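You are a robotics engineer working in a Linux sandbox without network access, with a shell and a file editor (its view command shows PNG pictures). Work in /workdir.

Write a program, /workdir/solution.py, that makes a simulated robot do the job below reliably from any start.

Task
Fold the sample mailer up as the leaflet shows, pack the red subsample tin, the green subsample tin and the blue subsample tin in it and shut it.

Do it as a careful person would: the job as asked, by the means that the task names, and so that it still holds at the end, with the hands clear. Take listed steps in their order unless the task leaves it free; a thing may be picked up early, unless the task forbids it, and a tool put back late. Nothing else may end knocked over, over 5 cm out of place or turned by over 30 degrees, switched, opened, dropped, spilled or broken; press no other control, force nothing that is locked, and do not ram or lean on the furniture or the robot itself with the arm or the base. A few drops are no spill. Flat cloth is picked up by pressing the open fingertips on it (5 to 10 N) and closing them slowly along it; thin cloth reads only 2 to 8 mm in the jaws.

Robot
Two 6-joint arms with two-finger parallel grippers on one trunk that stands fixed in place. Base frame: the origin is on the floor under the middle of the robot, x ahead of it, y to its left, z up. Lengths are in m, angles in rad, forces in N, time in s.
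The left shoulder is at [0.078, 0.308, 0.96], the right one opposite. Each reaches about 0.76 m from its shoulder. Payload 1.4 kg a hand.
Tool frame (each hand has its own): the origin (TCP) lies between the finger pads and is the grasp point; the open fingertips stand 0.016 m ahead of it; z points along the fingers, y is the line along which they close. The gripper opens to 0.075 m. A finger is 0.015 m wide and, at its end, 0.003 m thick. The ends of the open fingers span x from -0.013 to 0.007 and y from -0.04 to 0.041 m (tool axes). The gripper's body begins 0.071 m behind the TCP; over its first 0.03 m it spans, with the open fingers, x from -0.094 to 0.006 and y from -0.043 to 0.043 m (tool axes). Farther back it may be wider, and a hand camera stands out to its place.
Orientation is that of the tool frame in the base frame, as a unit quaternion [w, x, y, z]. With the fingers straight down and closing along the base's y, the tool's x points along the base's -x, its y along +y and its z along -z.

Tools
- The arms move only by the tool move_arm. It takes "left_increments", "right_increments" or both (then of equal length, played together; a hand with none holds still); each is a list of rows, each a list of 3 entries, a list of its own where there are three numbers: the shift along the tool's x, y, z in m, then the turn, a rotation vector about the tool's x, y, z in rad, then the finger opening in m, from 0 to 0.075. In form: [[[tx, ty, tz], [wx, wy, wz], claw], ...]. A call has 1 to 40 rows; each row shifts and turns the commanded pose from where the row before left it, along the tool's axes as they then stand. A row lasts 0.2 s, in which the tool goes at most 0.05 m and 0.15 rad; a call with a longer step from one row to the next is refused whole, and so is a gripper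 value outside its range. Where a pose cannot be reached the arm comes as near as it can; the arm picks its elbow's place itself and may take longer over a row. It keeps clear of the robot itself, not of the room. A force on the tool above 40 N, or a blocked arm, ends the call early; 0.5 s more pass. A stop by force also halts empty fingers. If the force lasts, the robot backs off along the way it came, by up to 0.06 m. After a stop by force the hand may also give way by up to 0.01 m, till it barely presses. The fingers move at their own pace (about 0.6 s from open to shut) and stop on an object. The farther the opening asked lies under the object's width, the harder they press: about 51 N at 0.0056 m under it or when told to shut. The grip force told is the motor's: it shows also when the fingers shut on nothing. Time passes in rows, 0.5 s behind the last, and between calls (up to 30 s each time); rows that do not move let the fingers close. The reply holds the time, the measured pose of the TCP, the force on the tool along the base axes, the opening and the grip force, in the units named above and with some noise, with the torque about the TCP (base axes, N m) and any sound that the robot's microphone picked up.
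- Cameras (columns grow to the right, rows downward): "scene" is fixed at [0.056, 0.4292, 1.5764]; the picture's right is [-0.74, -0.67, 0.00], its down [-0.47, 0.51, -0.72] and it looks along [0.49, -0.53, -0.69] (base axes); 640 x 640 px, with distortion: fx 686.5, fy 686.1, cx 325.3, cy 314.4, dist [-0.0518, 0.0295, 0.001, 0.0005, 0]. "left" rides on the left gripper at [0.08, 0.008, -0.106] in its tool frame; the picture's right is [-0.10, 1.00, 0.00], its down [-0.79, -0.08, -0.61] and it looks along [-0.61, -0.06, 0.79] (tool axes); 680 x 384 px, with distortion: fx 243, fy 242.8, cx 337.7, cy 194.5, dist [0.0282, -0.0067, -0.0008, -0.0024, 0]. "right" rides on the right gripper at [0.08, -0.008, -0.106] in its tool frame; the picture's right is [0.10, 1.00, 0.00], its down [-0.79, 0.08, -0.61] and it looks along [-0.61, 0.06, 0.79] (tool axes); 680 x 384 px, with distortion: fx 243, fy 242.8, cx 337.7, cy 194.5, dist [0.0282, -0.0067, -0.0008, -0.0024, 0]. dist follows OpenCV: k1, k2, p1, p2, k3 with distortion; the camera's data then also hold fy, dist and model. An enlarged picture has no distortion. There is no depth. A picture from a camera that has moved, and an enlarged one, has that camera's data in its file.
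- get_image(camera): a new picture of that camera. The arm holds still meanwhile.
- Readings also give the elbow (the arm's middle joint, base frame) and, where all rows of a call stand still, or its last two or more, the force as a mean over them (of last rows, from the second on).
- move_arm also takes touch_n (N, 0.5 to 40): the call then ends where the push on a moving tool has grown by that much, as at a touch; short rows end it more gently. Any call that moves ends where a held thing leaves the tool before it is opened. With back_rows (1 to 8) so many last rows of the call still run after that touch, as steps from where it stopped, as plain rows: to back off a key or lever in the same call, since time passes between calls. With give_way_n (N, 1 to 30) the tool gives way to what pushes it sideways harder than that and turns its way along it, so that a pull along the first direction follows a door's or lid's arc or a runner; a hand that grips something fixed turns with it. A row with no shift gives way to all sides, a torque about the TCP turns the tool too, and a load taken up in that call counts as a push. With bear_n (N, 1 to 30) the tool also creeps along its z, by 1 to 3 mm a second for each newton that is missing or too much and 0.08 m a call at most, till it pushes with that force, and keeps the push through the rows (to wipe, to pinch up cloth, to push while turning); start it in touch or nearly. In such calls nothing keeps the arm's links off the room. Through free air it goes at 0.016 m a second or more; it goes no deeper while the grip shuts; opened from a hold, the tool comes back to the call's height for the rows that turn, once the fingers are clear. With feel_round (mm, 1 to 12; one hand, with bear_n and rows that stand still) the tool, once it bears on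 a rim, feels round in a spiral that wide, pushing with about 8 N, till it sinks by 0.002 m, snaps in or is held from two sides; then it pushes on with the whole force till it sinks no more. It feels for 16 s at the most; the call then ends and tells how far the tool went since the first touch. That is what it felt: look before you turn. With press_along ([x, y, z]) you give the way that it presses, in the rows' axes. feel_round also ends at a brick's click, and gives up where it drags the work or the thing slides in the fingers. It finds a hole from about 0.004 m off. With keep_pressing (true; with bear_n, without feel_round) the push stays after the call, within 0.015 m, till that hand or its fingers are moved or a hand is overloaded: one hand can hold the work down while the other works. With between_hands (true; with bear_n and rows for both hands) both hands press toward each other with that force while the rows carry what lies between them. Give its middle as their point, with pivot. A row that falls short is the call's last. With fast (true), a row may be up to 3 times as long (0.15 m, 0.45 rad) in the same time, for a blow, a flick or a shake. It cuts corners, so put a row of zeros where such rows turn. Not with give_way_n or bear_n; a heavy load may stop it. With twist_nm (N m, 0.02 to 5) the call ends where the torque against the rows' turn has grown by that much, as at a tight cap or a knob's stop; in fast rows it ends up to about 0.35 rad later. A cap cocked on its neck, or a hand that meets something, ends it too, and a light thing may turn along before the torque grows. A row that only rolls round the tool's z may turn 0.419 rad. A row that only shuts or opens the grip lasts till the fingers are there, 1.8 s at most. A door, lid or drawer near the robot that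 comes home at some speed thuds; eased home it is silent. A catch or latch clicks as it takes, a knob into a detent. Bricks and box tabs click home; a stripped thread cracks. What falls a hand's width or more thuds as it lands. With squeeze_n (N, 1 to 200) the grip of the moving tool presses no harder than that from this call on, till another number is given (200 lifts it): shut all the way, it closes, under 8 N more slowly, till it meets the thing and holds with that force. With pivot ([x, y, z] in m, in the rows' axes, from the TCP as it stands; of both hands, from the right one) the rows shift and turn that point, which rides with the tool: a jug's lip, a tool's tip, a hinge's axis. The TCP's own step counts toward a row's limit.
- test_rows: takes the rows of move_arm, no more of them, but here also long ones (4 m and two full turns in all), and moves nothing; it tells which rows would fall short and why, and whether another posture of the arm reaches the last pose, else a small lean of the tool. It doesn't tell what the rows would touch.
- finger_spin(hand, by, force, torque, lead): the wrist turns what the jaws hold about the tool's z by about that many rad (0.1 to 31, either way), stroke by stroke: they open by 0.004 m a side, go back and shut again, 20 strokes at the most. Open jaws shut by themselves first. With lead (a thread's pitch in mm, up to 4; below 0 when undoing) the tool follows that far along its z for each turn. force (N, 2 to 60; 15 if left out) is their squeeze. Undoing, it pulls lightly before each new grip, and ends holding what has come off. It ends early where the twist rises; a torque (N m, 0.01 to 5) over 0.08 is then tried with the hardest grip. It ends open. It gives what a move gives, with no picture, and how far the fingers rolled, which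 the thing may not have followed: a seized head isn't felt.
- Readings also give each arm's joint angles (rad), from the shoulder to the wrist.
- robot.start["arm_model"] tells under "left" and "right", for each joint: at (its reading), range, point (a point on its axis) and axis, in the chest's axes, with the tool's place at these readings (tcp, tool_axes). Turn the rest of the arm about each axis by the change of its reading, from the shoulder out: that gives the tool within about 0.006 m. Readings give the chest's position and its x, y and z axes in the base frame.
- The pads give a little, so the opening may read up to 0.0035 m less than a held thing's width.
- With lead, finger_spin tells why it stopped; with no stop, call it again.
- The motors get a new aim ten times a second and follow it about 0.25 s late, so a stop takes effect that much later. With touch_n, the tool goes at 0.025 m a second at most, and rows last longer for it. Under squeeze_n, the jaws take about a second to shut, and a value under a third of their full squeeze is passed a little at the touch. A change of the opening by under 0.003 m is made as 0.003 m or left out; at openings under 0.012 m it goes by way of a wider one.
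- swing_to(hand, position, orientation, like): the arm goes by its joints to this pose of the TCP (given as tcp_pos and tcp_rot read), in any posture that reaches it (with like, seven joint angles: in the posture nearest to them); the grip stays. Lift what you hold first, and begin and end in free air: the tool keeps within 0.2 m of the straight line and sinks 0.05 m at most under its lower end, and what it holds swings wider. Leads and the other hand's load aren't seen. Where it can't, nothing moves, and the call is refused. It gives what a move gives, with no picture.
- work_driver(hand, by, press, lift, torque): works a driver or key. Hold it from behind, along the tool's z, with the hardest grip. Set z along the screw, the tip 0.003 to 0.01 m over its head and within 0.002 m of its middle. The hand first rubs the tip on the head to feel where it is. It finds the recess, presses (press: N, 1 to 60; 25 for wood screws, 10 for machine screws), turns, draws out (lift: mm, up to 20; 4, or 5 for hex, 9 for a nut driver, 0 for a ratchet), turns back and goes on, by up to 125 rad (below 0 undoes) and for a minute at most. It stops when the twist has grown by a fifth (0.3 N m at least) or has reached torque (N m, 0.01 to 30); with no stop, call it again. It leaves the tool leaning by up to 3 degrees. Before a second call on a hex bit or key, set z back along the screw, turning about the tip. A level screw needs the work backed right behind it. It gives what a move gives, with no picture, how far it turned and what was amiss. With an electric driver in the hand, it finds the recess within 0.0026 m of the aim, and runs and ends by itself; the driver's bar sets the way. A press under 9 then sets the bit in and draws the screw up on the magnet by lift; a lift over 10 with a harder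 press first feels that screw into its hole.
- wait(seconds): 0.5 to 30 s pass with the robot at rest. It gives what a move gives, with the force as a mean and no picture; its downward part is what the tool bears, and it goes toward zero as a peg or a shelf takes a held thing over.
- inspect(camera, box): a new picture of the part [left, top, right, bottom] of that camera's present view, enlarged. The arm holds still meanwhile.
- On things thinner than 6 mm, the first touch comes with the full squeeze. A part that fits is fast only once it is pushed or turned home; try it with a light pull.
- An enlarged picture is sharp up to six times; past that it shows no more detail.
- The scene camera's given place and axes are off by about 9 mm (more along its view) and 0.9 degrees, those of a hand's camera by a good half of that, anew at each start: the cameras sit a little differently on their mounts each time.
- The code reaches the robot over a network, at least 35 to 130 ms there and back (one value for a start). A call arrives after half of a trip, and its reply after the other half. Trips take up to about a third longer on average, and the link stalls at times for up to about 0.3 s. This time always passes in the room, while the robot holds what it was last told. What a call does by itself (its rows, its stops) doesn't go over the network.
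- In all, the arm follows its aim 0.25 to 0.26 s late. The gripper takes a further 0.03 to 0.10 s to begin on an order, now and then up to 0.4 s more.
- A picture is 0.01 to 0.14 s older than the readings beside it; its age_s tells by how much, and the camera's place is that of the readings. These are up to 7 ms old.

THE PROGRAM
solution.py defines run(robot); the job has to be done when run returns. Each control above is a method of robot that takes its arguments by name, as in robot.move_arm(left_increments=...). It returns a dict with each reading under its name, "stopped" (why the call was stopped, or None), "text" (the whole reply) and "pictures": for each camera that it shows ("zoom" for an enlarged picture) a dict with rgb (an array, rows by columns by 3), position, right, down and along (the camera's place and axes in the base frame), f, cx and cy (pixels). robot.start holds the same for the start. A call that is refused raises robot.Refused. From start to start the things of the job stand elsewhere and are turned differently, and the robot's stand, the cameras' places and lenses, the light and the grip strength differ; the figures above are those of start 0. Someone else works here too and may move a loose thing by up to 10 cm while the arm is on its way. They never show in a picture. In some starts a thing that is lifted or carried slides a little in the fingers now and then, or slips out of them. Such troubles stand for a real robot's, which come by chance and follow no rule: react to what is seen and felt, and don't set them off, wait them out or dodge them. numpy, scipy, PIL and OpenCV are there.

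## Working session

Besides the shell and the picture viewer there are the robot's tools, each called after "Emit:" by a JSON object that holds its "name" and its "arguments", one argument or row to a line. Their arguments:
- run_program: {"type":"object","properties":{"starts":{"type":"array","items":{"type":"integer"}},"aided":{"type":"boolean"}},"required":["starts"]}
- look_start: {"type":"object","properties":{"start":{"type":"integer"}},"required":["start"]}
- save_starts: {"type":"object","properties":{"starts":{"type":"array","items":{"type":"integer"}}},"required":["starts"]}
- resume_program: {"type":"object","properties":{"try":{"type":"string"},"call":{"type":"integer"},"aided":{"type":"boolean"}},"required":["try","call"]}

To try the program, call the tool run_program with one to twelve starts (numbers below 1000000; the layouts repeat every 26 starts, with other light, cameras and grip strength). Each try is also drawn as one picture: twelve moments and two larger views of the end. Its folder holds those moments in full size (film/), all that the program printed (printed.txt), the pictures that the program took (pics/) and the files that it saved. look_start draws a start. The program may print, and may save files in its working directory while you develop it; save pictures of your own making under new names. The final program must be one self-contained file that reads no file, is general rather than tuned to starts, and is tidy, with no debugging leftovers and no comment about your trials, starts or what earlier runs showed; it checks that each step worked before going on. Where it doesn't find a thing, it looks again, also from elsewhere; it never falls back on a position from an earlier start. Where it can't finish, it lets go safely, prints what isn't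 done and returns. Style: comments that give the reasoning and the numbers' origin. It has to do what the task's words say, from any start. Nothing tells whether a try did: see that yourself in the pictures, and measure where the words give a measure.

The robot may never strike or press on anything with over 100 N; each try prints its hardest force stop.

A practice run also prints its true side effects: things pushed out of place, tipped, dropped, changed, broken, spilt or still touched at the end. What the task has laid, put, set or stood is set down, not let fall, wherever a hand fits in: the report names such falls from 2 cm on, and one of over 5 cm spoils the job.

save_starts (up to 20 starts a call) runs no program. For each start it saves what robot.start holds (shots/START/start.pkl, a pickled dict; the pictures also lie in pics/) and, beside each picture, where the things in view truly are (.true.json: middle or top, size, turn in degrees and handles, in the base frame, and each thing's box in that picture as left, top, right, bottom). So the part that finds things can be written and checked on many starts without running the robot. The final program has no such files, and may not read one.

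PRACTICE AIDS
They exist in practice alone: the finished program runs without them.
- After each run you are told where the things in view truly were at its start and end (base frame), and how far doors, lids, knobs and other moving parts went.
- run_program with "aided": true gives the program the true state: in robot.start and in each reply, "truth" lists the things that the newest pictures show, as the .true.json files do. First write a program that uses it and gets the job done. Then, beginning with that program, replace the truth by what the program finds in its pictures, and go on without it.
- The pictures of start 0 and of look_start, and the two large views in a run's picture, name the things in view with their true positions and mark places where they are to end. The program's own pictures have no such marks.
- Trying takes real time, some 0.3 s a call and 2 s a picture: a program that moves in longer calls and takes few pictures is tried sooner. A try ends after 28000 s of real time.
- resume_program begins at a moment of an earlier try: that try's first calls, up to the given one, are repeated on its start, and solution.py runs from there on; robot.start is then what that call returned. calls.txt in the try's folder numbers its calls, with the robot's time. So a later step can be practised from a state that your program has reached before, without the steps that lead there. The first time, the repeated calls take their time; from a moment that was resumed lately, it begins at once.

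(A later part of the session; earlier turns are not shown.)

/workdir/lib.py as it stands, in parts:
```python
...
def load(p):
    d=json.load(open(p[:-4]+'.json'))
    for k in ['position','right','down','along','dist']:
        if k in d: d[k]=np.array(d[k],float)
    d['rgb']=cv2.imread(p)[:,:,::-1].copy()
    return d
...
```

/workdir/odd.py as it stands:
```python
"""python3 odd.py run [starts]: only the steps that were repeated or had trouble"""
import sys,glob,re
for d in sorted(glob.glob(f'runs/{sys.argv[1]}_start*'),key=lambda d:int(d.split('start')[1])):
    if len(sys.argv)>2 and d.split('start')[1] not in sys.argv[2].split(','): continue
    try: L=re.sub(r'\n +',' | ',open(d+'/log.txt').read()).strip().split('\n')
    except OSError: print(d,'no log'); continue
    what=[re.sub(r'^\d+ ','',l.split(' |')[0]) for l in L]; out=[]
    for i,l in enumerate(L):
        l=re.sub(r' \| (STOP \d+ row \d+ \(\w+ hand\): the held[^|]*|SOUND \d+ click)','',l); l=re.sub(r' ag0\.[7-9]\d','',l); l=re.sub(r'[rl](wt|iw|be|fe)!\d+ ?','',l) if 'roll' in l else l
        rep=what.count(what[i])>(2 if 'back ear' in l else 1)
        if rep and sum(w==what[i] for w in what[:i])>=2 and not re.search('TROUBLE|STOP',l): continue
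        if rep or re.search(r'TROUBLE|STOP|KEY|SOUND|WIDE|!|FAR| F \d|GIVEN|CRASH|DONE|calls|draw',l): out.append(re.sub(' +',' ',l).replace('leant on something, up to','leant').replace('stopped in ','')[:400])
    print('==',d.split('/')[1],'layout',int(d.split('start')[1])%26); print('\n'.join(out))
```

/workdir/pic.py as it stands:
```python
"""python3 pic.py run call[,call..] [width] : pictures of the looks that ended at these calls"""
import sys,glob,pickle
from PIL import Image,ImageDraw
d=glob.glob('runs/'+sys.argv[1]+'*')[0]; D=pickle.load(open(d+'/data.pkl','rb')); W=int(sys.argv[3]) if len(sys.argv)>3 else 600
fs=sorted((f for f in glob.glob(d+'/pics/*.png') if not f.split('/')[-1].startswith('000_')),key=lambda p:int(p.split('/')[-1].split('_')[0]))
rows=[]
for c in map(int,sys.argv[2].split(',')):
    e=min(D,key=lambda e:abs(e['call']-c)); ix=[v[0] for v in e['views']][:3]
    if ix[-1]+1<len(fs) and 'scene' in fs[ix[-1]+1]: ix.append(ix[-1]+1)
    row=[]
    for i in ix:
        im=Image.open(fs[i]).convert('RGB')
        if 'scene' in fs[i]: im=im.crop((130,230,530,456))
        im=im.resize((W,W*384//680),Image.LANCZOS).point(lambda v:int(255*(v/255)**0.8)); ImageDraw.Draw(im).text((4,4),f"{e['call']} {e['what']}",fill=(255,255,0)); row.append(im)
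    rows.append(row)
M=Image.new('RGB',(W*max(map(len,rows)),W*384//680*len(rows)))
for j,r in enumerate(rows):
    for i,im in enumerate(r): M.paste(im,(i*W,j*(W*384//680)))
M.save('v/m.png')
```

Emit:
{"name": "run_program", "arguments": {
  "starts": [43,54,55,58,59,62,64,72],
  "aided": true
}}

```text
start 43: the program ran to its end; ended at 937 s after 572 calls; force stops 1, the hardest at 40 N; side effects: mailer front is still touched; picture: runs/125_start43/film.png
truly, at the start (base frame, m): sample mailer middle [0.465, 0.022, 0.741], turned -93.0 degrees; subsample tin middle [0.772, 0.128, 0.749], turned -102.0 degrees; sample mailer inside top [0.469, 0.022, 0.743], turned -93.0 degrees; subsample tin middle [0.71, 0.21, 0.749], turned 112.0 degrees; subsample tin middle [0.485, -0.235, 0.749], turned -46.0 degrees; sample mailer right front ear middle [0.381, -0.086, 0.741], turned to -0.0 degrees (shut 90.0, open 0.0); sample mailer right wall top middle [0.458, -0.132, 0.741], turned to -0.0 degrees (shut 90.0, open 0.0); sample mailer right inner wall middle [0.456, -0.164, 0.741], turned to 0.0 degrees (shut 90.0, open 0.0); sample mailer right outer wall middle [0.459, -0.1, 0.741], turned to -0.0 degrees (shut 90.0, open 0.0); sample mailer front wall middle [0.385, 0.026, 0.741], turned to -0.0 degrees (shut 90.0, open 0.0); sample mailer right back ear middle [0.539, -0.093, 0.741], turned to 0.0 degrees (shut 90.0, open 0.0); sample mailer back wall middle [0.546, 0.019, 0.741], turned to -0.0 degrees (shut 90.0, open 0.0); sample mailer left front ear middle [0.391, 0.138, 0.741], turned to -0.0 degrees (shut 90.0, open 0.0); sample mailer right lid wing middle [0.62, -0.088, 0.741], turned to 0.0 degrees (shut 90.0, open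 0.0); sample mailer left outer wall middle [0.471, 0.145, 0.741], turned to -0.0 degrees (shut 90.0, open 0.0); sample mailer lid middle [0.624, 0.015, 0.741], turned to -0.0 degrees (shut 90.0, open 0.0)
truly, at the end (base frame, m): sample mailer middle [0.439, -0.039, 0.742], turned -91.0 degrees; subsample tin middle [0.621, 0.237, 0.749], turned -94.0 degrees; sample mailer inside top [0.443, -0.039, 0.743], turned -91.0 degrees; subsample tin middle [0.63, 0.335, 0.749], turned 123.0 degrees; subsample tin middle [0.578, -0.261, 0.749], turned -51.0 degrees; sample mailer right front ear middle [0.407, -0.132, 0.77], turned to 79.6 degrees (shut 90.0, open 0.0); sample mailer front wall middle [0.386, -0.038, 0.77], turned to 87.7 degrees (shut 90.0, open 0.0); sample mailer right back ear middle [0.467, -0.132, 0.77], turned to 82.6 degrees (shut 90.0, open 0.0); sample mailer right outer wall middle [0.437, -0.161, 0.742], turned to 0.7 degrees (shut 90.0, open 0.0); sample mailer right wall top middle [0.436, -0.194, 0.742], turned to -0.2 degrees (shut 90.0, open 0.0); sample mailer back wall middle [0.491, -0.04, 0.771], turned to 89.1 degrees (shut 90.0, open 0.0); sample mailer right lid wing middle [0.492, -0.143, 0.85], turned to -5.1 degrees (shut 90.0, open 0.0); sample mailer lid middle [0.492, -0.04, 0.85], turned to -0.3 degrees (shut 90.0, open 0.0); sample mailer right inner wall middle [0.436, -0.224, 0.749], turned to 13.5 degrees (shut 90.0, open 0.0); sample mailer left front ear middle [0.411, 0.052, 0.77], turned to 89.4 degrees (shut 90.0, open 0.0); sample mailer left inner wall middle [0.441, 0.048, 0.771], turned to 87.2 degrees (shut 90.0, open 0.0)
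truly, parts that move: sample mailer right front ear turns from 90 (shut) to 0 (open) degrees: -0 at the start, -0 to 137.1 on the way, 79.6 at the end; sample mailer right wall top turns from 90 (shut) to 0 (open) degrees: -0 at the start, -0.5 to 1.9 on the way, -0.2 at the end; sample mailer right inner wall turns from 90 (shut) to 0 (open) degrees: 0 at the start, 0 to 38.7 on the way, 13.5 at the end; sample mailer right outer wall turns from 90 (shut) to 0 (open) degrees: -0 at the start, -0.3 to 1.2 on the way, 0.7 at the end; sample mailer front wall turns from 90 (shut) to 0 (open) degrees: -0 at the start, -0 to 102.9 on the way, 87.7 at the end; sample mailer right back ear turns from 90 (shut) to 0 (open) degrees: 0 at the start, -74.2 to 142.1 on the way, 82.6 at the end; sample mailer back wall turns from 90 (shut) to 0 (open) degrees: -0 at the start, -0 to 161.3 on the way, 89.1 at the end; sample mailer left front ear turns from 90 (shut) to 0 (open) degrees: -0 at the start, -0 to 140.1 on the way, 89.4 at the end

start 54: the program ran to its end; ended at 1326 s after 798 calls; force stops 0; side effects: none; picture: runs/125_start54/film.png
truly, at the start (base frame, m): sample mailer middle [0.401, -0.128, 0.741], turned -103.0 degrees; subsample tin middle [0.583, 0.07, 0.749], turned -150.0 degrees; sample mailer inside top [0.405, -0.129, 0.743], turned -103.0 degrees; subsample tin middle [0.53, 0.172, 0.749], turned 168.0 degrees; subsample tin middle [0.588, -0.329, 0.749], turned 92.0 degrees; sample mailer front wall middle [0.323, -0.11, 0.741], turned to 0.0 degrees (shut 90.0, open 0.0); sample mailer right front ear middle [0.298, -0.219, 0.741], turned to -0.0 degrees (shut 90.0, open 0.0); sample mailer right outer wall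 middle [0.373, -0.247, 0.741], turned to -0.0 degrees (shut 90.0, open 0.0); sample mailer right wall top middle [0.365, -0.279, 0.741], turned to -0.0 degrees (shut 90.0, open 0.0); sample mailer right inner wall middle [0.358, -0.309, 0.741], turned to -0.0 degrees (shut 90.0, open 0.0); sample mailer left front ear middle [0.35, 0.0, 0.741], turned to -0.0 degrees (shut 90.0, open 0.0); sample mailer back wall middle [0.479, -0.147, 0.741], turned to -0.0 degrees (shut 90.0, open 0.0); sample mailer right back ear middle [0.452, -0.256, 0.741], turned to 0.0 degrees (shut 90.0, open 0.0); sample mailer left outer wall middle [0.429, -0.009, 0.741], turned to -0.0 degrees (shut 90.0, open 0.0); sample mailer left wall top middle [0.437, 0.023, 0.741], turned to -0.0 degrees (shut 90.0, open 0.0); sample mailer left back ear middle [0.504, -0.037, 0.741], turned to 0.0 degrees (shut 90.0, open 0.0)
truly, at the end (base frame, m): sample mailer middle [0.415, -0.028, 0.741], turned -95.0 degrees; subsample tin middle [0.415, -0.028, 0.752], turned 139.0 degrees; sample mailer inside top [0.419, -0.029, 0.743], turned -95.0 degrees; subsample tin middle [0.419, 0.02, 0.752], turned 89.0 degrees; subsample tin middle [0.41, -0.074, 0.752], turned 178.0 degrees; sample mailer right wall top middle [0.406, -0.118, 0.8], turned to 84.7 degrees (shut 90.0, open 0.0); sample mailer left wall top middle [0.423, 0.062, 0.8], turned to 85.2 degrees (shut 90.0, open 0.0); sample mailer left front ear middle [0.394, 0.064, 0.769], turned to 89.4 degrees (shut 90.0, open 0.0); sample mailer right front ear middle [0.377, -0.115, 0.769], turned to 89.4 degrees (shut 90.0, open 0.0); sample mailer right outer wall middle [0.406, -0.121, 0.771], turned to 89.5 degrees (shut 90.0, open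 0.0); sample mailer right inner wall middle [0.407, -0.114, 0.772], turned to 94.5 degrees (shut 90.0, open 0.0); sample mailer left outer wall middle [0.423, 0.065, 0.771], turned to 89.5 degrees (shut 90.0, open 0.0); sample mailer right lid wing middle [0.408, -0.109, 0.776], turned to 92.6 degrees (shut 90.0, open 0.0); sample mailer left inner wall middle [0.423, 0.058, 0.772], turned to 94.1 degrees (shut 90.0, open 0.0); sample mailer left lid wing middle [0.423, 0.051, 0.776], turned to 95.4 degrees (shut 90.0, open 0.0); sample mailer lid middle [0.415, -0.028, 0.797], turned to 91.5 degrees (shut 90.0, open 0.0)
truly, parts that move: sample mailer front wall turns from 90 (shut) to 0 (open) degrees: 0 at the start, 0 to 103.9 on the way, 89.2 at the end; sample mailer right front ear turns from 90 (shut) to 0 (open) degrees: -0 at the start, -0 to 140 on the way, 89.4 at the end; sample mailer right outer wall turns from 90 (shut) to 0 (open) degrees: -0 at the start, -0.1 to 90.5 on the way, 89.5 at the end; sample mailer right wall top turns from 90 (shut) to 0 (open) degrees: -0 at the start, -0.9 to 87.3 on the way, 84.7 at the end; sample mailer right inner wall turns from 90 (shut) to 0 (open) degrees: -0 at the start, -0 to 110.8 on the way, 94.5 at the end; sample mailer left front ear turns from 90 (shut) to 0 (open) degrees: -0 at the start, -0 to 135.7 on the way, 89.4 at the end; sample mailer back wall turns from 90 (shut) to 0 (open) degrees: -0 at the start, -0.1 to 161 on the way, 91.2 at the end; sample mailer right back ear turns from 90 (shut) to 0 (open) degrees: 0 at the start, -73.1 to 139.7 on the way, 89.5 at the end

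start 55: the program ran to its end; ended at 1308 s after 757 calls; force stops 0; side effects: none; picture: runs/125_start55/film.png
truly, at the start (base frame, m): sample mailer middle [0.466, -0.072, 0.741], turned -98.0 degrees; subsample tin middle [0.501, 0.233, 0.749], turned 121.0 degrees; sample mailer inside top [0.47, -0.072, 0.743], turned -98.0 degrees; subsample tin middle [0.524, 0.308, 0.749], turned -115.0 degrees; subsample tin middle [0.641, -0.327, 0.749], turned -10.0 degrees; sample mailer right front ear middle [0.373, -0.172, 0.741], turned to -0.0 degrees (shut 90.0, open 0.0); sample mailer front wall middle [0.387, -0.061, 0.741], turned to 0.0 degrees (shut 90.0, open 0.0); sample mailer right outer wall middle [0.45, -0.193, 0.741], turned to -0.0 degrees (shut 90.0, open 0.0); sample mailer right wall top middle [0.445, -0.225, 0.741], turned to -0.0 degrees (shut 90.0, open 0.0); sample mailer right inner wall middle [0.441, -0.256, 0.741], turned to -0.0 degrees (shut 90.0, open 0.0); sample mailer right back ear middle [0.529, -0.194, 0.741], turned to 0.0 degrees (shut 90.0, open 0.0); sample mailer left front ear middle [0.403, 0.05, 0.741], turned to -0.0 degrees (shut 90.0, open 0.0); sample mailer back wall middle [0.546, -0.083, 0.741], turned to -0.0 degrees (shut 90.0, open 0.0); sample mailer left outer wall middle [0.483, 0.05, 0.741], turned to -0.0 degrees (shut 90.0, open 0.0); sample mailer left wall top middle [0.487, 0.082, 0.741], turned to -0.0 degrees (shut 90.0, open 0.0); sample mailer right lid wing middle [0.611, -0.195, 0.741], turned to 0.0 degrees (shut 90.0, open 0.0)
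truly, at the end (base frame, m): sample mailer middle [0.408, -0.04, 0.741], turned -94.0 degrees; subsample tin middle [0.41, -0.044, 0.752], turned 37.0 degrees; sample mailer inside top [0.412, -0.04, 0.743], turned -94.0 degrees; subsample tin middle [0.412, 0.005, 0.752], turned 150.0 degrees; subsample tin middle [0.401, -0.09, 0.752], turned 75.0 degrees; sample mailer right wall top middle [0.402, -0.13, 0.8], turned to 80.3 degrees (shut 90.0, open 0.0); sample mailer right front ear middle [0.372, -0.128, 0.769], turned to 89.4 degrees (shut 90.0, open 0.0); sample mailer right outer wall middle [0.401, -0.133, 0.771], turned to 89.6 degrees (shut 90.0, open 0.0); sample mailer left wall top middle [0.414, 0.05, 0.8], turned to 83.0 degrees (shut 90.0, open 0.0); sample mailer right inner wall middle [0.402, -0.126, 0.772], turned to 98.9 degrees (shut 90.0, open 0.0); sample mailer right lid wing middle [0.403, -0.12, 0.776], turned to 94.8 degrees (shut 90.0, open 0.0); sample mailer left front ear middle [0.385, 0.052, 0.769], turned to 89.4 degrees (shut 90.0, open 0.0); sample mailer left outer wall middle [0.414, 0.053, 0.771], turned to 89.6 degrees (shut 90.0, open 0.0); sample mailer left inner wall middle [0.414, 0.046, 0.772], turned to 96.3 degrees (shut 90.0, open 0.0); sample mailer left lid wing middle [0.414, 0.04, 0.776], turned to 93.9 degrees (shut 90.0, open 0.0); sample mailer lid middle [0.408, -0.04, 0.797], turned to 91.5 degrees (shut 90.0, open 0.0)
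truly, parts that move: sample mailer right front ear turns from 90 (shut) to 0 (open) degrees: -0 at the start, -0 to 139.7 on the way, 89.4 at the end; sample mailer front wall turns from 90 (shut) to 0 (open) degrees: 0 at the start, 0 to 103.4 on the way, 89.3 at the end; sample mailer right outer wall turns from 90 (shut) to 0 (open) degrees: -0 at the start, -0.1 to 90.5 on the way, 89.6 at the end; sample mailer right wall top turns from 90 (shut) to 0 (open) degrees: -0 at the start, -0.7 to 95.7 on the way, 80.3 at the end; sample mailer right inner wall turns from 90 (shut) to 0 (open) degrees: -0 at the start, -0 to 110.9 on the way, 98.9 at the end; sample mailer right back ear turns from 90 (shut) to 0 (open) degrees: 0 at the start, -74.2 to 135.8 on the way, 89.5 at the end; sample mailer left front ear turns from 90 (shut) to 0 (open) degrees: -0 at the start, -0 to 138.7 on the way, 89.4 at the end; sample mailer back wall turns from 90 (shut) to 0 (open) degrees: -0 at the start, -0.1 to 161.3 on the way, 91.2 at the end

start 58: the program ran to its end; ended at 1323 s after 824 calls; force stops 0; side effects: none; picture: runs/125_start58/film.png
truly, at the start (base frame, m): sample mailer middle [0.418, 0.04, 0.741], turned -91.0 degrees; subsample tin middle [0.558, 0.263, 0.749], turned 108.0 degrees; sample mailer inside top [0.422, 0.04, 0.743], turned -91.0 degrees; subsample tin middle [0.688, 0.297, 0.749], turned 148.0 degrees; subsample tin middle [0.597, -0.231, 0.749], turned 139.0 degrees; sample mailer left inner wall middle [0.42, 0.227, 0.741], turned to -0.0 degrees (shut 90.0, open 0.0); sample mailer left wall top middle [0.419, 0.195, 0.741], turned to -0.0 degrees (shut 90.0, open 0.0); sample mailer left outer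 wall middle [0.419, 0.163, 0.741], turned to -0.0 degrees (shut 90.0, open 0.0); sample mailer left front ear middle [0.34, 0.153, 0.741], turned to -0.0 degrees (shut 90.0, open 0.0); sample mailer left back ear middle [0.498, 0.152, 0.741], turned to 0.0 degrees (shut 90.0, open 0.0); sample mailer right front ear middle [0.338, -0.071, 0.741], turned to -0.0 degrees (shut 90.0, open 0.0); sample mailer front wall middle [0.338, 0.041, 0.741], turned to -0.0 degrees (shut 90.0, open 0.0); sample mailer right outer wall middle [0.417, -0.082, 0.741], turned to -0.0 degrees (shut 90.0, open 0.0); sample mailer right wall top middle [0.417, -0.115, 0.741], turned to -0.0 degrees (shut 90.0, open 0.0); sample mailer left lid wing middle [0.579, 0.142, 0.741], turned to 0.0 degrees (shut 90.0, open 0.0); sample mailer right inner wall middle [0.416, -0.146, 0.741], turned to -0.0 degrees (shut 90.0, open 0.0)
truly, at the end (base frame, m): sample mailer middle [0.388, -0.031, 0.741], turned -87.0 degrees; subsample tin middle [0.394, -0.035, 0.752], turned 26.0 degrees; sample mailer inside top [0.392, -0.031, 0.743], turned -87.0 degrees; subsample tin middle [0.386, 0.012, 0.752], turned 66.0 degrees; subsample tin middle [0.393, -0.08, 0.752], turned -137.0 degrees; sample mailer right wall top middle [0.393, -0.121, 0.8], turned to 77.1 degrees (shut 90.0, open 0.0); sample mailer left wall top middle [0.384, 0.059, 0.8], turned to 80.9 degrees (shut 90.0, open 0.0); sample mailer right front ear middle [0.363, -0.122, 0.769], turned to 89.5 degrees (shut 90.0, open 0.0); sample mailer right outer wall middle [0.393, -0.124, 0.771], turned to 89.7 degrees (shut 90.0, open 0.0); sample mailer right inner wall middle [0.393, -0.117, 0.773], turned to 102.0 degrees (shut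 90.0, open 0.0); sample mailer left outer wall middle [0.384, 0.063, 0.771], turned to 89.6 degrees (shut 90.0, open 0.0); sample mailer right lid wing middle [0.393, -0.11, 0.776], turned to 95.9 degrees (shut 90.0, open 0.0); sample mailer left front ear middle [0.355, 0.058, 0.769], turned to 89.4 degrees (shut 90.0, open 0.0); sample mailer left inner wall middle [0.384, 0.056, 0.772], turned to 98.2 degrees (shut 90.0, open 0.0); sample mailer left lid wing middle [0.386, 0.05, 0.776], turned to 93.4 degrees (shut 90.0, open 0.0); sample mailer lid middle [0.389, -0.031, 0.797], turned to 91.5 degrees (shut 90.0, open 0.0)
truly, parts that move: sample mailer left inner wall turns from 90 (shut) to 0 (open) degrees: -0 at the start, -0 to 111.2 on the way, 98.2 at the end; sample mailer left wall top turns from 90 (shut) to 0 (open) degrees: -0 at the start, -0.8 to 84 on the way, 80.9 at the end; sample mailer left outer wall turns from 90 (shut) to 0 (open) degrees: -0 at the start, -0.2 to 90.5 on the way, 89.6 at the end; sample mailer left front ear turns from 90 (shut) to 0 (open) degrees: -0 at the start, -0 to 141.8 on the way, 89.4 at the end; sample mailer left back ear turns from 90 (shut) to 0 (open) degrees: 0 at the start, -72.7 to 132.2 on the way, 89.5 at the end; sample mailer right front ear turns from 90 (shut) to 0 (open) degrees: -0 at the start, -0 to 140.7 on the way, 89.5 at the end; sample mailer front wall turns from 90 (shut) to 0 (open) degrees: -0 at the start, -0 to 102.9 on the way, 89.3 at the end; sample mailer right outer wall turns from 90 (shut) to 0 (open) degrees: -0 at the start, -0.1 to 90.5 on the way, 89.7 at the end

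start 59: the program ran to its end; ended at 1433 s after 859 calls; force stops 4, the hardest at 40 N; side effects: none; picture: runs/125_start59/film.png
truly, at the start (base frame, m): sample mailer middle [0.431, -0.236, 0.741], turned -79.0 degrees; subsample tin middle [0.626, -0.026, 0.749], turned 157.0 degrees; sample mailer inside top [0.435, -0.236, 0.743], turned -79.0 degrees; subsample tin middle [0.658, 0.099, 0.749], turned 166.0 degrees; subsample tin middle [0.379, -0.482, 0.749], turned 156.0 degrees; sample mailer front wall middle [0.353, -0.252, 0.741], turned to 0.0 degrees (shut 90.0, open 0.0); sample mailer right front ear middle [0.375, -0.362, 0.741], turned to -0.0 degrees (shut 90.0, open 0.0); sample mailer left front ear middle [0.332, -0.141, 0.741], turned to -0.0 degrees (shut 90.0, open 0.0); sample mailer right outer wall middle [0.455, -0.357, 0.741], turned to -0.0 degrees (shut 90.0, open 0.0); sample mailer right wall top middle [0.461, -0.388, 0.741], turned to -0.0 degrees (shut 90.0, open 0.0); sample mailer left outer wall middle [0.408, -0.116, 0.741], turned to -0.0 degrees (shut 90.0, open 0.0); sample mailer right inner wall middle [0.467, -0.419, 0.741], turned to -0.0 degrees (shut 90.0, open 0.0); sample mailer left wall top middle [0.402, -0.084, 0.741], turned to -0.0 degrees (shut 90.0, open 0.0); sample mailer back wall middle [0.51, -0.221, 0.741], turned to -0.0 degrees (shut 90.0, open 0.0); sample mailer right back ear middle [0.53, -0.332, 0.741], turned to 0.0 degrees (shut 90.0, open 0.0); sample mailer left inner wall middle [0.396, -0.053, 0.741], turned to -0.0 degrees (shut 90.0, open 0.0)
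truly, at the end (base frame, m): sample mailer middle [0.415, -0.037, 0.741], turned -95.0 degrees; subsample tin middle [0.414, -0.039, 0.752], turned 96.0 degrees; sample mailer inside top [0.419, -0.037, 0.743], turned -95.0 degrees; subsample tin middle [0.421, 0.009, 0.752], turned 94.0 degrees; subsample tin middle [0.413, -0.084, 0.752], turned -88.0 degrees; sample mailer right wall top middle [0.408, -0.126, 0.8], turned to 85.4 degrees (shut 90.0, open 0.0); sample mailer left wall top middle [0.422, 0.053, 0.8], turned to 85.4 degrees (shut 90.0, open 0.0); sample mailer right outer wall middle [0.408, -0.13, 0.771], turned to 89.5 degrees (shut 90.0, open 0.0); sample mailer right front ear middle [0.379, -0.124, 0.769], turned to 89.4 degrees (shut 90.0, open 0.0); sample mailer right inner wall middle [0.408, -0.123, 0.772], turned to 93.9 degrees (shut 90.0, open 0.0); sample mailer right lid wing middle [0.41, -0.116, 0.776], turned to 95.2 degrees (shut 90.0, open 0.0); sample mailer left front ear middle [0.393, 0.056, 0.769], turned to 89.4 degrees (shut 90.0, open 0.0); sample mailer left outer wall middle [0.423, 0.057, 0.771], turned to 89.5 degrees (shut 90.0, open 0.0); sample mailer left inner wall middle [0.422, 0.05, 0.772], turned to 93.8 degrees (shut 90.0, open 0.0); sample mailer left lid wing middle [0.423, 0.043, 0.776], turned to 96.4 degrees (shut 90.0, open 0.0); sample mailer lid middle [0.416, -0.037, 0.797], turned to 91.5 degrees (shut 90.0, open 0.0)
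truly, parts that move: sample mailer front wall turns from 90 (shut) to 0 (open) degrees: 0 at the start, 0 to 97.8 on the way, 89.3 at the end; sample mailer right front ear turns from 90 (shut) to 0 (open) degrees: -0 at the start, -0 to 138.7 on the way, 89.4 at the end; sample mailer left front ear turns from 90 (shut) to 0 (open) degrees: -0 at the start, -0 to 136.3 on the way, 89.4 at the end; sample mailer right outer wall turns from 90 (shut) to 0 (open) degrees: -0 at the start, -0.1 to 90.4 on the way, 89.5 at the end; sample mailer right wall top turns from 90 (shut) to 0 (open) degrees: -0 at the start, -0.8 to 87.9 on the way, 85.4 at the end; sample mailer left outer wall turns from 90 (shut) to 0 (open) degrees: -0 at the start, -0.1 to 90.5 on the way, 89.5 at the end; sample mailer right inner wall turns from 90 (shut) to 0 (open) degrees: -0 at the start, -0 to 110.3 on the way, 93.9 at the end; sample mailer left wall top turns from 90 (shut) to 0 (open) degrees: -0 at the start, -0.8 to 93.8 on the way, 85.4 at the end

start 62: the program ran to its end; ended at 1374 s after 802 calls; force stops 0; side effects: none; picture: runs/125_start62/film.png
truly, at the start (base frame, m): sample mailer middle [0.46, -0.147, 0.741], turned -7.0 degrees; subsample tin middle [0.387, 0.285, 0.749], turned 127.0 degrees; sample mailer inside top [0.461, -0.143, 0.743], turned -7.0 degrees; subsample tin middle [0.677, 0.117, 0.749], turned -16.0 degrees; subsample tin middle [0.585, -0.324, 0.749], turned 100.0 degrees; sample mailer left front ear middle [0.339, -0.211, 0.741], turned to -0.0 degrees (shut 90.0, open 0.0); sample mailer left outer wall middle [0.339, -0.132, 0.741], turned to -0.0 degrees (shut 90.0, open 0.0); sample mailer left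 wall top middle [0.307, -0.128, 0.741], turned to -0.0 degrees (shut 90.0, open 0.0); sample mailer left inner wall middle [0.276, -0.124, 0.741], turned to -0.0 degrees (shut 90.0, open 0.0); sample mailer front wall middle [0.45, -0.227, 0.741], turned to 0.0 degrees (shut 90.0, open 0.0); sample mailer left back ear middle [0.359, -0.055, 0.741], turned to 0.0 degrees (shut 90.0, open 0.0); sample mailer left lid wing middle [0.378, 0.024, 0.741], turned to 0.0 degrees (shut 90.0, open 0.0); sample mailer back wall middle [0.471, -0.067, 0.741], turned to -0.0 degrees (shut 90.0, open 0.0); sample mailer tuck flap middle [0.49, 0.086, 0.741], turned to -0.0 degrees (shut 90.0, open 0.0); sample mailer right front ear middle [0.562, -0.24, 0.741], turned to -0.0 degrees (shut 90.0, open 0.0); sample mailer lid middle [0.481, 0.011, 0.741], turned to -0.0 degrees (shut 90.0, open 0.0)
truly, at the end (base frame, m): sample mailer middle [0.409, -0.041, 0.741], turned -94.0 degrees; subsample tin middle [0.405, -0.044, 0.752], turned 38.0 degrees; sample mailer inside top [0.413, -0.041, 0.743], turned -94.0 degrees; subsample tin middle [0.411, 0.005, 0.752], turned -99.0 degrees; subsample tin middle [0.405, -0.092, 0.752], turned -174.0 degrees; sample mailer right wall top middle [0.403, -0.131, 0.8], turned to 84.6 degrees (shut 90.0, open 0.0); sample mailer left wall top middle [0.415, 0.049, 0.8], turned to 81.9 degrees (shut 90.0, open 0.0); sample mailer right outer wall middle [0.403, -0.134, 0.771], turned to 89.5 degrees (shut 90.0, open 0.0); sample mailer right front ear middle [0.374, -0.129, 0.769], turned to 89.4 degrees (shut 90.0, open 0.0); sample mailer right inner wall middle [0.404, -0.127, 0.772], turned to 94.7 degrees (shut 90.0, open 0.0);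 sample mailer left front ear middle [0.385, 0.051, 0.769], turned to 89.4 degrees (shut 90.0, open 0.0); sample mailer right lid wing middle [0.405, -0.121, 0.776], turned to 93.8 degrees (shut 90.0, open 0.0); sample mailer left outer wall middle [0.415, 0.053, 0.771], turned to 89.6 degrees (shut 90.0, open 0.0); sample mailer left inner wall middle [0.414, 0.046, 0.772], turned to 97.3 degrees (shut 90.0, open 0.0); sample mailer left lid wing middle [0.415, 0.04, 0.776], turned to 93.7 degrees (shut 90.0, open 0.0); sample mailer lid middle [0.409, -0.041, 0.797], turned to 91.5 degrees (shut 90.0, open 0.0)
truly, parts that move: sample mailer left front ear turns from 90 (shut) to 0 (open) degrees: -0 at the start, -0 to 137.2 on the way, 89.4 at the end; sample mailer left outer wall turns from 90 (shut) to 0 (open) degrees: -0 at the start, -0.1 to 90.5 on the way, 89.6 at the end; sample mailer left wall top turns from 90 (shut) to 0 (open) degrees: -0 at the start, -1 to 98 on the way, 81.9 at the end; sample mailer left inner wall turns from 90 (shut) to 0 (open) degrees: -0 at the start, -0 to 109.2 on the way, 97.3 at the end; sample mailer front wall turns from 90 (shut) to 0 (open) degrees: 0 at the start, 0 to 103.2 on the way, 89.3 at the end; sample mailer left back ear turns from 90 (shut) to 0 (open) degrees: 0 at the start, -71.2 to 131.3 on the way, 89.5 at the end; sample mailer left lid wing turns from 90 (shut) to 0 (open) degrees: 0 at the start, 0 to 159.3 on the way, 93.7 at the end; sample mailer back wall turns from 90 (shut) to 0 (open) degrees: -0 at the start, -0.1 to 160.4 on the way, 91.2 at the end

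start 64: the program ran to its end; ended at 1371 s after 812 calls; force stops 0; side effects: none; picture: runs/125_start64/film.png
truly, at the start (base frame, m): sample mailer middle [0.393, -0.122, 0.741], turned -122.0 degrees; subsample tin middle [0.372, 0.135, 0.749], turned -176.0 degrees; sample mailer inside top [0.396, -0.124, 0.743], turned -122.0 degrees; subsample tin middle [0.575, 0.235, 0.749], turned 168.0 degrees; subsample tin middle [0.297, -0.367, 0.749], turned -157.0 degrees; sample mailer left front ear middle [0.385, 0.015, 0.741], turned to -0.0 degrees (shut 90.0, open 0.0); sample mailer right front ear middle [0.266, -0.176, 0.741], turned to -0.0 degrees (shut 90.0, open 0.0); sample mailer right outer wall middle [0.328, -0.226, 0.741], turned to -0.0 degrees (shut 90.0, open 0.0); sample mailer right wall top middle [0.311, -0.254, 0.741], turned to -0.0 degrees (shut 90.0, open 0.0); sample mailer front wall middle [0.325, -0.08, 0.741], turned to 0.0 degrees (shut 90.0, open 0.0); sample mailer left wall top middle [0.474, 0.01, 0.741], turned to -0.0 degrees (shut 90.0, open 0.0); sample mailer right inner wall middle [0.295, -0.281, 0.741], turned to -0.0 degrees (shut 90.0, open 0.0); sample mailer left inner wall middle [0.491, 0.036, 0.741], turned to -0.0 degrees (shut 90.0, open 0.0); sample mailer left outer wall middle [0.457, -0.018, 0.741], turned to -0.0 degrees (shut 90.0, open 0.0); sample mailer right back ear middle [0.401, -0.259, 0.741], turned to 0.0 degrees (shut 90.0, open 0.0); sample mailer back wall middle [0.461, -0.165, 0.741], turned to -0.0 degrees (shut 90.0, open 0.0)
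truly, at the end (base frame, m): sample mailer middle [0.364, -0.033, 0.741], turned -89.0 degrees; subsample tin middle [0.364, -0.032, 0.752], turned 127.0 degrees; sample mailer inside top [0.368, -0.033, 0.743], turned -89.0 degrees; subsample tin middle [0.365, 0.017, 0.752], turned 87.0 degrees; subsample tin middle [0.369, -0.082, 0.752], turned -49.0 degrees; sample mailer right wall top middle [0.366, -0.123, 0.8], turned to 84.2 degrees (shut 90.0, open 0.0); sample mailer left wall top middle [0.362, 0.057, 0.8], turned to 83.7 degrees (shut 90.0, open 0.0); sample mailer right outer wall middle [0.366, -0.126, 0.771], turned to 89.5 degrees (shut 90.0, open 0.0); sample mailer left outer wall middle [0.361, 0.061, 0.771], turned to 89.5 degrees (shut 90.0, open 0.0); sample mailer right front ear middle [0.337, -0.124, 0.769], turned to 89.4 degrees (shut 90.0, open 0.0); sample mailer right inner wall middle [0.366, -0.119, 0.772], turned to 95.1 degrees (shut 90.0, open 0.0); sample mailer left inner wall middle [0.362, 0.053, 0.772], turned to 95.6 degrees (shut 90.0, open 0.0); sample mailer right lid wing middle [0.367, -0.113, 0.776], turned to 94.1 degrees (shut 90.0, open 0.0); sample mailer left front ear middle [0.332, 0.056, 0.769], turned to 89.4 degrees (shut 90.0, open 0.0); sample mailer left lid wing middle [0.363, 0.048, 0.776], turned to 93.1 degrees (shut 90.0, open 0.0); sample mailer lid middle [0.364, -0.033, 0.797], turned to 91.5 degrees (shut 90.0, open 0.0)
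truly, parts that move: sample mailer left front ear turns from 90 (shut) to 0 (open) degrees: -0 at the start, -0 to 139.2 on the way, 89.4 at the end; sample mailer right front ear turns from 90 (shut) to 0 (open) degrees: -0 at the start, -0 to 146.1 on the way, 89.4 at the end; sample mailer right outer wall turns from 90 (shut) to 0 (open) degrees: -0 at the start, -0.1 to 90.4 on the way, 89.5 at the end; sample mailer right wall top turns from 90 (shut) to 0 (open) degrees: -0 at the start, -1 to 86.1 on the way, 84.2 at the end; sample mailer front wall turns from 90 (shut) to 0 (open) degrees: 0 at the start, 0 to 101.9 on the way, 89.3 at the end; sample mailer left wall top turns from 90 (shut) to 0 (open) degrees: -0 at the start, -0.7 to 89.2 on the way, 83.7 at the end; sample mailer right inner wall turns from 90 (shut) to 0 (open) degrees: -0 at the start, -0 to 110.7 on the way, 95.1 at the end; sample mailer left inner wall turns from 90 (shut) to 0 (open) degrees: -0 at the start, -0 to 110.6 on the way, 95.6 at the end

start 72: the program ran to its end; ended at 1427 s after 826 calls; force stops 0; side effects: none; picture: runs/125_start72/film.png
truly, at the start (base frame, m): sample mailer middle [0.485, -0.113, 0.741], turned 50.0 degrees; subsample tin middle [0.506, 0.1, 0.749], turned -42.0 degrees; sample mailer inside top [0.482, -0.11, 0.743], turned 50.0 degrees; subsample tin middle [0.412, 0.194, 0.749], turned 155.0 degrees; subsample tin middle [0.445, -0.557, 0.749], turned -172.0 degrees; sample mailer tuck flap middle [0.306, 0.038, 0.741], turned to -0.0 degrees (shut 90.0, open 0.0); sample mailer lid middle [0.363, -0.01, 0.741], turned to -0.0 degrees (shut 90.0, open 0.0); sample mailer right lid wing middle [0.43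, 0.069, 0.741], turned to 0.0 degrees (shut 90.0, open 0.0); sample mailer back wall middle [0.424, -0.061, 0.741], turned to -0.0 degrees (shut 90.0, open 0.0); sample mailer left lid wing middle [0.297, -0.089, 0.741], turned to 0.0 degrees (shut 90.0, open 0.0); sample mailer right back ear middle [0.497, 0.024, 0.741], turned to 0.0 degrees (shut 90.0, open 0.0); sample mailer left back ear middle [0.353, -0.148, 0.741], turned to 0.0 degrees (shut 90.0, open 0.0); sample mailer left inner wall middle [0.366, -0.256, 0.741], turned to -0.0 degrees (shut 90.0, open 0.0); sample mailer left wall top middle [0.386, -0.232, 0.741], turned to -0.0 degrees (shut 90.0, open 0.0); sample mailer left outer wall middle [0.407, -0.207, 0.741], turned to -0.0 degrees (shut 90.0, open 0.0); sample mailer right outer wall middle [0.564, -0.019, 0.741], turned to -0.0 degrees (shut 90.0, open 0.0)
truly, at the end (base frame, m): sample mailer middle [0.382, -0.034, 0.741], turned -89.0 degrees; subsample tin middle [0.385, -0.04, 0.752], turned -108.0 degrees; subsample tin middle [0.38, 0.007, 0.752], turned 82.0 degrees; subsample tin middle [0.381, -0.086, 0.752], turned -50.0 degrees; sample mailer right wall top middle [0.384, -0.124, 0.8], turned to 78.7 degrees (shut 90.0, open 0.0); sample mailer left wall top middle [0.381, 0.056, 0.8], turned to 82.7 degrees (shut 90.0, open 0.0); sample mailer right front ear middle [0.354, -0.124, 0.769], turned to 89.5 degrees (shut 90.0, open 0.0); sample mailer right outer wall middle [0.384, -0.127, 0.771], turned to 89.6 degrees (shut 90.0, open 0.0); sample mailer right inner wall middle [0.384, -0.12, 0.773], turned to 100.5 degrees (shut 90.0, open 0.0); sample mailer right lid wing middle [0.385, -0.114, 0.776], turned to 95.5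 degrees (shut 90.0, open 0.0); sample mailer left outer wall middle [0.381, 0.06, 0.771], turned to 89.6 degrees (shut 90.0, open 0.0); sample mailer left front ear middle [0.352, 0.056, 0.769], turned to 89.4 degrees (shut 90.0, open 0.0); sample mailer left inner wall middle [0.381, 0.053, 0.772], turned to 96.5 degrees (shut 90.0, open 0.0); sample mailer left lid wing middle [0.382, 0.047, 0.776], turned to 93.8 degrees (shut 90.0, open 0.0); sample mailer lid middle [0.383, -0.034, 0.797], turned to 91.5 degrees (shut 90.0, open 0.0); sample mailer front wall middle [0.331, -0.035, 0.77], turned to 89.3 degrees (shut 90.0, open 0.0)
truly, parts that move: sample mailer tuck flap turns from 90 (shut) to 0 (open) degrees: -0 at the start, -0 to 122.7 on the way, 88.1 at the end; sample mailer lid turns from 90 (shut) to 0 (open) degrees: -0 at the start, -46.9 to 91.5 on the way, 91.5 at the end; sample mailer right lid wing turns from 90 (shut) to 0 (open) degrees: 0 at the start, -22.8 to 162.2 on the way, 95.5 at the end; sample mailer back wall turns from 90 (shut) to 0 (open) degrees: -0 at the start, -0.1 to 161.4 on the way, 91.2 at the end; sample mailer left lid wing turns from 90 (shut) to 0 (open) degrees: 0 at the start, 0 to 160.7 on the way, 93.8 at the end; sample mailer right back ear turns from 90 (shut) to 0 (open) degrees: 0 at the start, -74.5 to 136.9 on the way, 89.5 at the end; sample mailer left back ear turns from 90 (shut) to 0 (open) degrees: 0 at the start, -74.5 to 138 on the way, 89.5 at the end; sample mailer left inner wall turns from 90 (shut) to 0 (open) degrees: -0 at the start, -0 to 111.5 on the way, 96.5 at the end
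```

```bash
cd /workdir && sed -i "s/re.sub(r' \\\\| (STOP/re.sub(r' \\\\| (grip [^|]*|tins\\\\(\\\\d\\\\)[^|]*|no \\\\w+ \\\\d+ [\\\\d.]+ ?|STOP/; s/|SOUND \\\\d+ click)'/|SOUND \\\\d+ click)'/" odd.py && sed -i "s/^        rep=what.count/        l=re.sub(r'\\\\| SOUND \\\\d+ click ?','',l)\n        rep=what.count/" odd.py && python3 odd.py 125 | cut -c1-330; grep -h " grip " runs/125*/log.txt | awk '{printf "%s,%s,%s ",$3,$4,$5}'
```

```text
== 125_start43 layout 17
38 put the red tin aside | draw red | 49 M-54,18,-0 | tins(6) r[0 0] g[-3 -3] b[0 0]
55 put the red tin aside| no red 76 0.22
77 put the green tin aside | STOP 82 row 4 (left hand): force at 40 N (the reading | TROUBLE 82 row 4 (left hand): the force on th put_aside/pick_tin/pick_tin/_logged/move/send | 88 M-53,18,-0 | tins(6) r[ 0 -2] g[-10 4] b[1 0]
94 put the green tin aside| tins(4) g[7 6]
447 roll the left inner wall down till it clicks | 461 M7,-3,1 low=89 lwt=82 liw=56 | 476 M5,-4,1 bw=89 low=89 lwt=85 liw=56 
476 roll the left inner wall down till it clicks | 486 M7,-5,1 low=91 lwt=87 liw=63 | 500 M6,-5,1 low=89 lwt=88 liw=55 
GIVEN UP cannot roll the left inner wall down till it clicks
MB 187 calls 572 pics 139 time 936 real 988
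== 125_start54 layout 2
80 slide the blank within reach | 87 M15,-1,-1 
127 slide the blank within reach | 134 M1,0,-0 
471 roll the right inner wall down till it clicks | 484 M-0,1,-1 row=85 rwt=75 riw=56 | 498 M-0,0,-1 row=51 rwt=56 riw=49 
498 roll the right inner wall down till it clicks | 514 M-0,-0,-1 row=84 rwt=73 riw=59 | 526 M0,-0,-1 bw=90 rfe=90 rbe=90 row=90 rwt=84 riw=96 
DONE
MB 195 calls 798 pics 185 time 1326 real 1392
== 125_start55 layout 3
129 crease the front wall | 141 M-1,1,-1 fw=1 
141 crease the front wall | 151 M-2,1,-1 fw=6 
DONE
MB 195 calls 757 pics 177 time 1308 real 1372
== 125_start58 layout 6
535 pack the red tin | 541 M1,1,-0 | 556 M3,1,-0 | 570 M1,1,-0 | tins(6) r[ 2 -6] g[-1 0] b[0 0] @[7 3]
576 pack the red tin | 588 M1,1,-0 | tins(6) r[ 1 -6] g[1 0] b[-1 0] @[6 3]
773 put the tuck flap inside the front wall | 794 M2,-23,6 l=40 tf=73 
794 put the tuck flap inside the front wall | 814 M5,-35,8 l=64 tf=105 
DONE
MB 187 calls 824 pics 190 time 1323 real 1314
== 125_start59 layout 7
57 put the green tin aside | STOP 64 row 1 (left hand): force at 40 N (the reading | TROUBLE 64 row 1 (left hand): the force on th put_aside/pick_tin/pick_tin/_settled/settle/send | 70 M205,26,17 
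75 put the green tin aside | TROUBLE 79 the green tin is not where it was 0.0722 0.02 put_aside/pick_tin/pick_tin | 85 M204,26,17 
90 put the green tin aside| TROUBLE 94 the green tin is not where it was 0.072 0.02 put_aside/pick_tin/pick_tin | 100 M204,25,17 
105 put the green tin aside | STOP 111 row 1 (left hand): force at 40 N (the reading | TROUBLE 111 row 1 (left hand): the force on th put_aside/pick_tin/pick_tin/_settled/settle/send | 117 M204,26,17 
122 put the green tin aside| TROUBLE 126 the green tin is not where it was 0.072 0.02 put_aside/pick_tin/pick_tin | STOP 127 row 2 (left hand): force at 40 N (the reading | 132 M205,26,17 
137 put the green tin aside| TROUBLE 141 the green tin is not where it was 0.0718 0.02 put_aside/pick_tin/pick_tin | STOP 142 row 1 (left hand): force at 40 N (the reading | 147 M205,26,17 | tins(6) r[ 1 -1] g[ 0 -1] b[0 0]
DONE
MB 194 calls 859 pics 223 time 1433 real 1430
== 125_start62 layout 10
59 put the green tin aside| TROUBLE 61 the green tin is not where it was 0.0725 0.02 put_aside/pick_tin/pick_tin | 67 M109,44,89 | tins(6) r[0 1] g[-86 15] b[1 0]
73 put the green tin aside| no green 94 0.58
DONE
MB 193 calls 802 pics 199 time 1374 real 1405
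== 125_start64 layout 12
151 crease the right side flap | 163 M-3,-1,-1 riw=3 
163 crease the right side flap | 175 M-1,-2,-1 riw=13 
744 put the tuck flap inside the front wall | 765 M8,-24,2 l=40 tf=74 
765 put the tuck flap inside the front wall | 784 M8,-45,6 l=41 tf=73 
DONE
MB 193 calls 812 pics 184 time 1371 real 1346
== 125_start72 layout 20
0 find the mailer and the tins | TROUBLE 13 the left hand cannot reach [ 0.343 -0.022 0. survey/survey/calibrate/calibrate/travel/posture
19 find the mailer and the tins | cal [6. 1.] -0.2 12 / 12 miss 0.7| edge 0.244 near 10 blank [ 0.49 -0.11] 50
94 slide the blank within reach | 101 M35,29,147 | 108 M65,-5,107 | 115 M57,-56,40 | 122 M18,-69,5 
122 slide the blank within reach | 129 M5,-9,1 | 136 M-0,0,0 tf=5 
539 pack the red tin | 545 M-3,-1,0 | 560 M-3,-1,0 | 574 M-4,-1,0 
579 pack the red tin | 589 M-3,-2,-0 
775 put the tuck flap inside the front wall | 796 M4,-20,5 l=39 tf=73 
796 put the tuck flap inside the front wall | 816 M6,-31,7 l=64 tf=108 
DONE
MB 188 calls 826 pics 195 time 1427 real 1410
tin5,tip-1,2,w40.6 tin-1,tip6,9,w40.6 tin1,tip-0,1,w40.8 tin1,tip-1,3,w40.6 tin4,tip1,3,w40.6 tin2,tip-0,7,w40.6 tin-1,tip0,1,w40.8 tin0,tip2,6,w40.6 tin-2,tip1,-0,w40.9 tin-0,tip4,-4,w40.9 tin0,tip-1,1,w40.7 tin7,tip7,-1,w40.9 tin0,tip1,2,w40.8 tin35,tip-0,-2,w40.8 tin2,tip-6,10,w39.8 tin2,tip2,-7,w40.8 tin1,tip2,-5,w40.8 tin-0,tip-0,-1,w40.5 tin-2,tip6,-2,w40.7 tin8,tip-2,3,w40.7 tin3,tip5,-2,w40.7 tin2,tip1,-6,w40.9 tin-1,tip-0,-2,w40.7 tin0,tip1,0,w40.6 tin0,tip2,3,w40.6 tin1,tip3,-5,w40.8 tin0,tip1,0,w40.8 tin0,tip-2,7,w40.6 tin-0,tip3,-3,w40.9 tin5,tip-1,-2,w40.9 tin-1,tip-4,-0,w40.6 tin2,tip-0,3,w40.9 tin0,tip-1,2,w40.6 tin-1,tip1,-3,w40.7 tin2,tip-1,0,w40.3 tin1,tip14,-7,w40.3 tin3,tip6,-3,w40.7 tin-1,tip-3,3,w40.7 
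```

```bash
cd /workdir && sed -n '/^[0-9]* raise the left side/,$p' runs/125_start43/log.txt | tr '\n' '~' | sed 's/~   */ | /g; s/  */ /g' | tr '~' '\n' | cut -c1-300; python3 - <<'E'
import pickle,numpy as np
for run,rng in (('43',(460,476)),('54',(483,498)),('55',(0,0))):
  print(run)
  for m in pickle.load(open(f'runs/125_start{run}/moves.pkl','rb')):
    if (rng[0]<=m['call']<=rng[1] or rng[0]==0) and 'latch' in m['by']: print(m['call'],m['h'][0],m['by'][1][:3],np.round(m['at']*1000),np.round(m['tip']*1000),np.round(m['F']))
E
python3 pic.py 125_start43 461,476,570 440
```

```text
428 raise the left side wall | 447 M6,-3,1 low=49 lwt=3 liw=13 
447 roll the left inner wall down till it clicks | 461 M7,-3,1 low=89 lwt=82 liw=56 lwt!90 liw!47 lbe!89 | STOP 466 row 1 (left hand): the held thing left the to | SOUND 472 click | 476 M5,-4,1 bw=89 low=89 lwt=85 liw=56 lfe!89 liw!99 
476 roll the left inner wall down till it clicks | 486 M7,-5,1 low=91 lwt=87 liw=63 liw!99 lwt!80 lbe!89 | 500 M6,-5,1 low=89 lwt=88 liw=55 lfe!89 liw!90 ag0.80 
500 roll the left inner wall down till it clicks | 510 M8,-6,1 low=90 lwt=89 liw=71 liw!90 lbe!89 | 523 M7,-5,1 low=89 lwt=90 liw=52 lfe!89 liw!88 
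523 roll the left inner wall down till it clicks | 533 M9,-6,1 low=90 lwt=89 liw=64 llw=-5 liw!88 lbe!89 | KEY 542 the left forearm leant on something, up to 5 N | 547 M8,-6,1 low=89 lwt=90 liw=52 lfe!89 liw!89 
547 roll the left inner wall down till it clicks | 558 M9,-7,2 low=90 lwt=89 liw=60 liw!89 lbe!89 ag0.79 | KEY 567 the left forearm leant on something, up to 6 N | KEY 568 the left forearm leant on something, up to 4 N | 572 M8,-7,1 low=89 lwt=97 liw=46 lfe!89 liw!87 
GIVEN UP cannot roll the left inner wall down till it clicks
MB 187 calls 572 pics 139 time 936 real 988
43
462 l lat [414.  54. 775.] [ 1. -2.  2.] [ 3. -2.  1.]
463 l lat [414.  54. 775.] [ 2. -2.  2.] [ 4. -2.  0.]
464 l lat [414.  54. 787.] [ 0. -2. -7.] [-0. -0. -8.]
467 l set [411.  53. 789.] [-0.  0. -0.] [ 0.  0. -0.]
468 l lat [414.  54. 787.] [-2. -0.  1.] [-7.  4.  8.]
469 l lat [413.  55. 786.] [-1. -3.  2.] [-4.  5. 15.]
470 l lat [413.  56. 785.] [-1. -3.  2.] [-3.  6. 14.]
471 l lat [412.  57. 785.] [-0. -3.  2.] [-3.  4. 14.]
54
485 r lat [ 396. -118.  775.] [-2.  4.  1.] [3. 2. 0.]
486 r lat [ 396. -118.  775.] [-2.  3.  1.] [ 2.  2. -0.]
487 r lat [ 396. -118.  787.] [-4.  3. -9.] [ 0. -0. -8.]
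489 r set [ 396. -118.  787.] [-3.  1. -0.] [-0.  0.  4.]
490 r lat [ 396. -118.  787.] [-2.  1. -1.] [0. 0. 6.]
491 r lat [ 395. -119.  786.] [-0.  3. -0.] [-2. -7. 11.]
492 r lat [ 394. -120.  785.] [-0.  1.  0.] [-3. -5. 10.]
493 r lat [ 394. -120.  785.] [-0.  1.  0.] [-1. -6. 10.]
55
405 l lat [414.  54. 775.] [ 0. -4.  1.] [ 3. -2. -2.]
406 l lat [414.  54. 775.] [ 0. -3.  1.] [ 0.  1. -0.]
407 l lat [414.  54. 787.] [-1. -3. -8.] [ 0. -0. -7.]
409 l set [414.  54. 787.] [-2. -1.  1.] [ 6. -4. -5.]
410 l lat [414.  54. 787.] [-2. -1.  1.] [ 2. -2.  0.]
411 l lat [414.  56. 786.] [ 0. -2.  3.] [-2.  6. 11.]
471 r lat [ 398. -114.  775.] [-1.  2.  2.] [3. 2. 0.]
472 r lat [ 398. -114.  775.] [-1.  2.  2.] [3. 2. 1.]
473 r lat [ 398. -114.  787.] [-2.  2. -8.] [ 0.  0. -8.]
475 r set [ 394. -115.  788.] [ 0. -0. -0.] [ 1. -1.  1.]
476 r lat [ 398. -114.  787.] [-3.  0.  1.] [4. 1. 0.]
477 r lat [ 397. -116.  786.] [-1.  1.  2.] [-3. -6. 10.]
478 r lat [ 396. -117.  785.] [-0.  1.  2.] [-3. -6. 10.]
479 r lat [ 396. -117.  785.] [-0.  1.  2.] [-2. -7. 10.]
```

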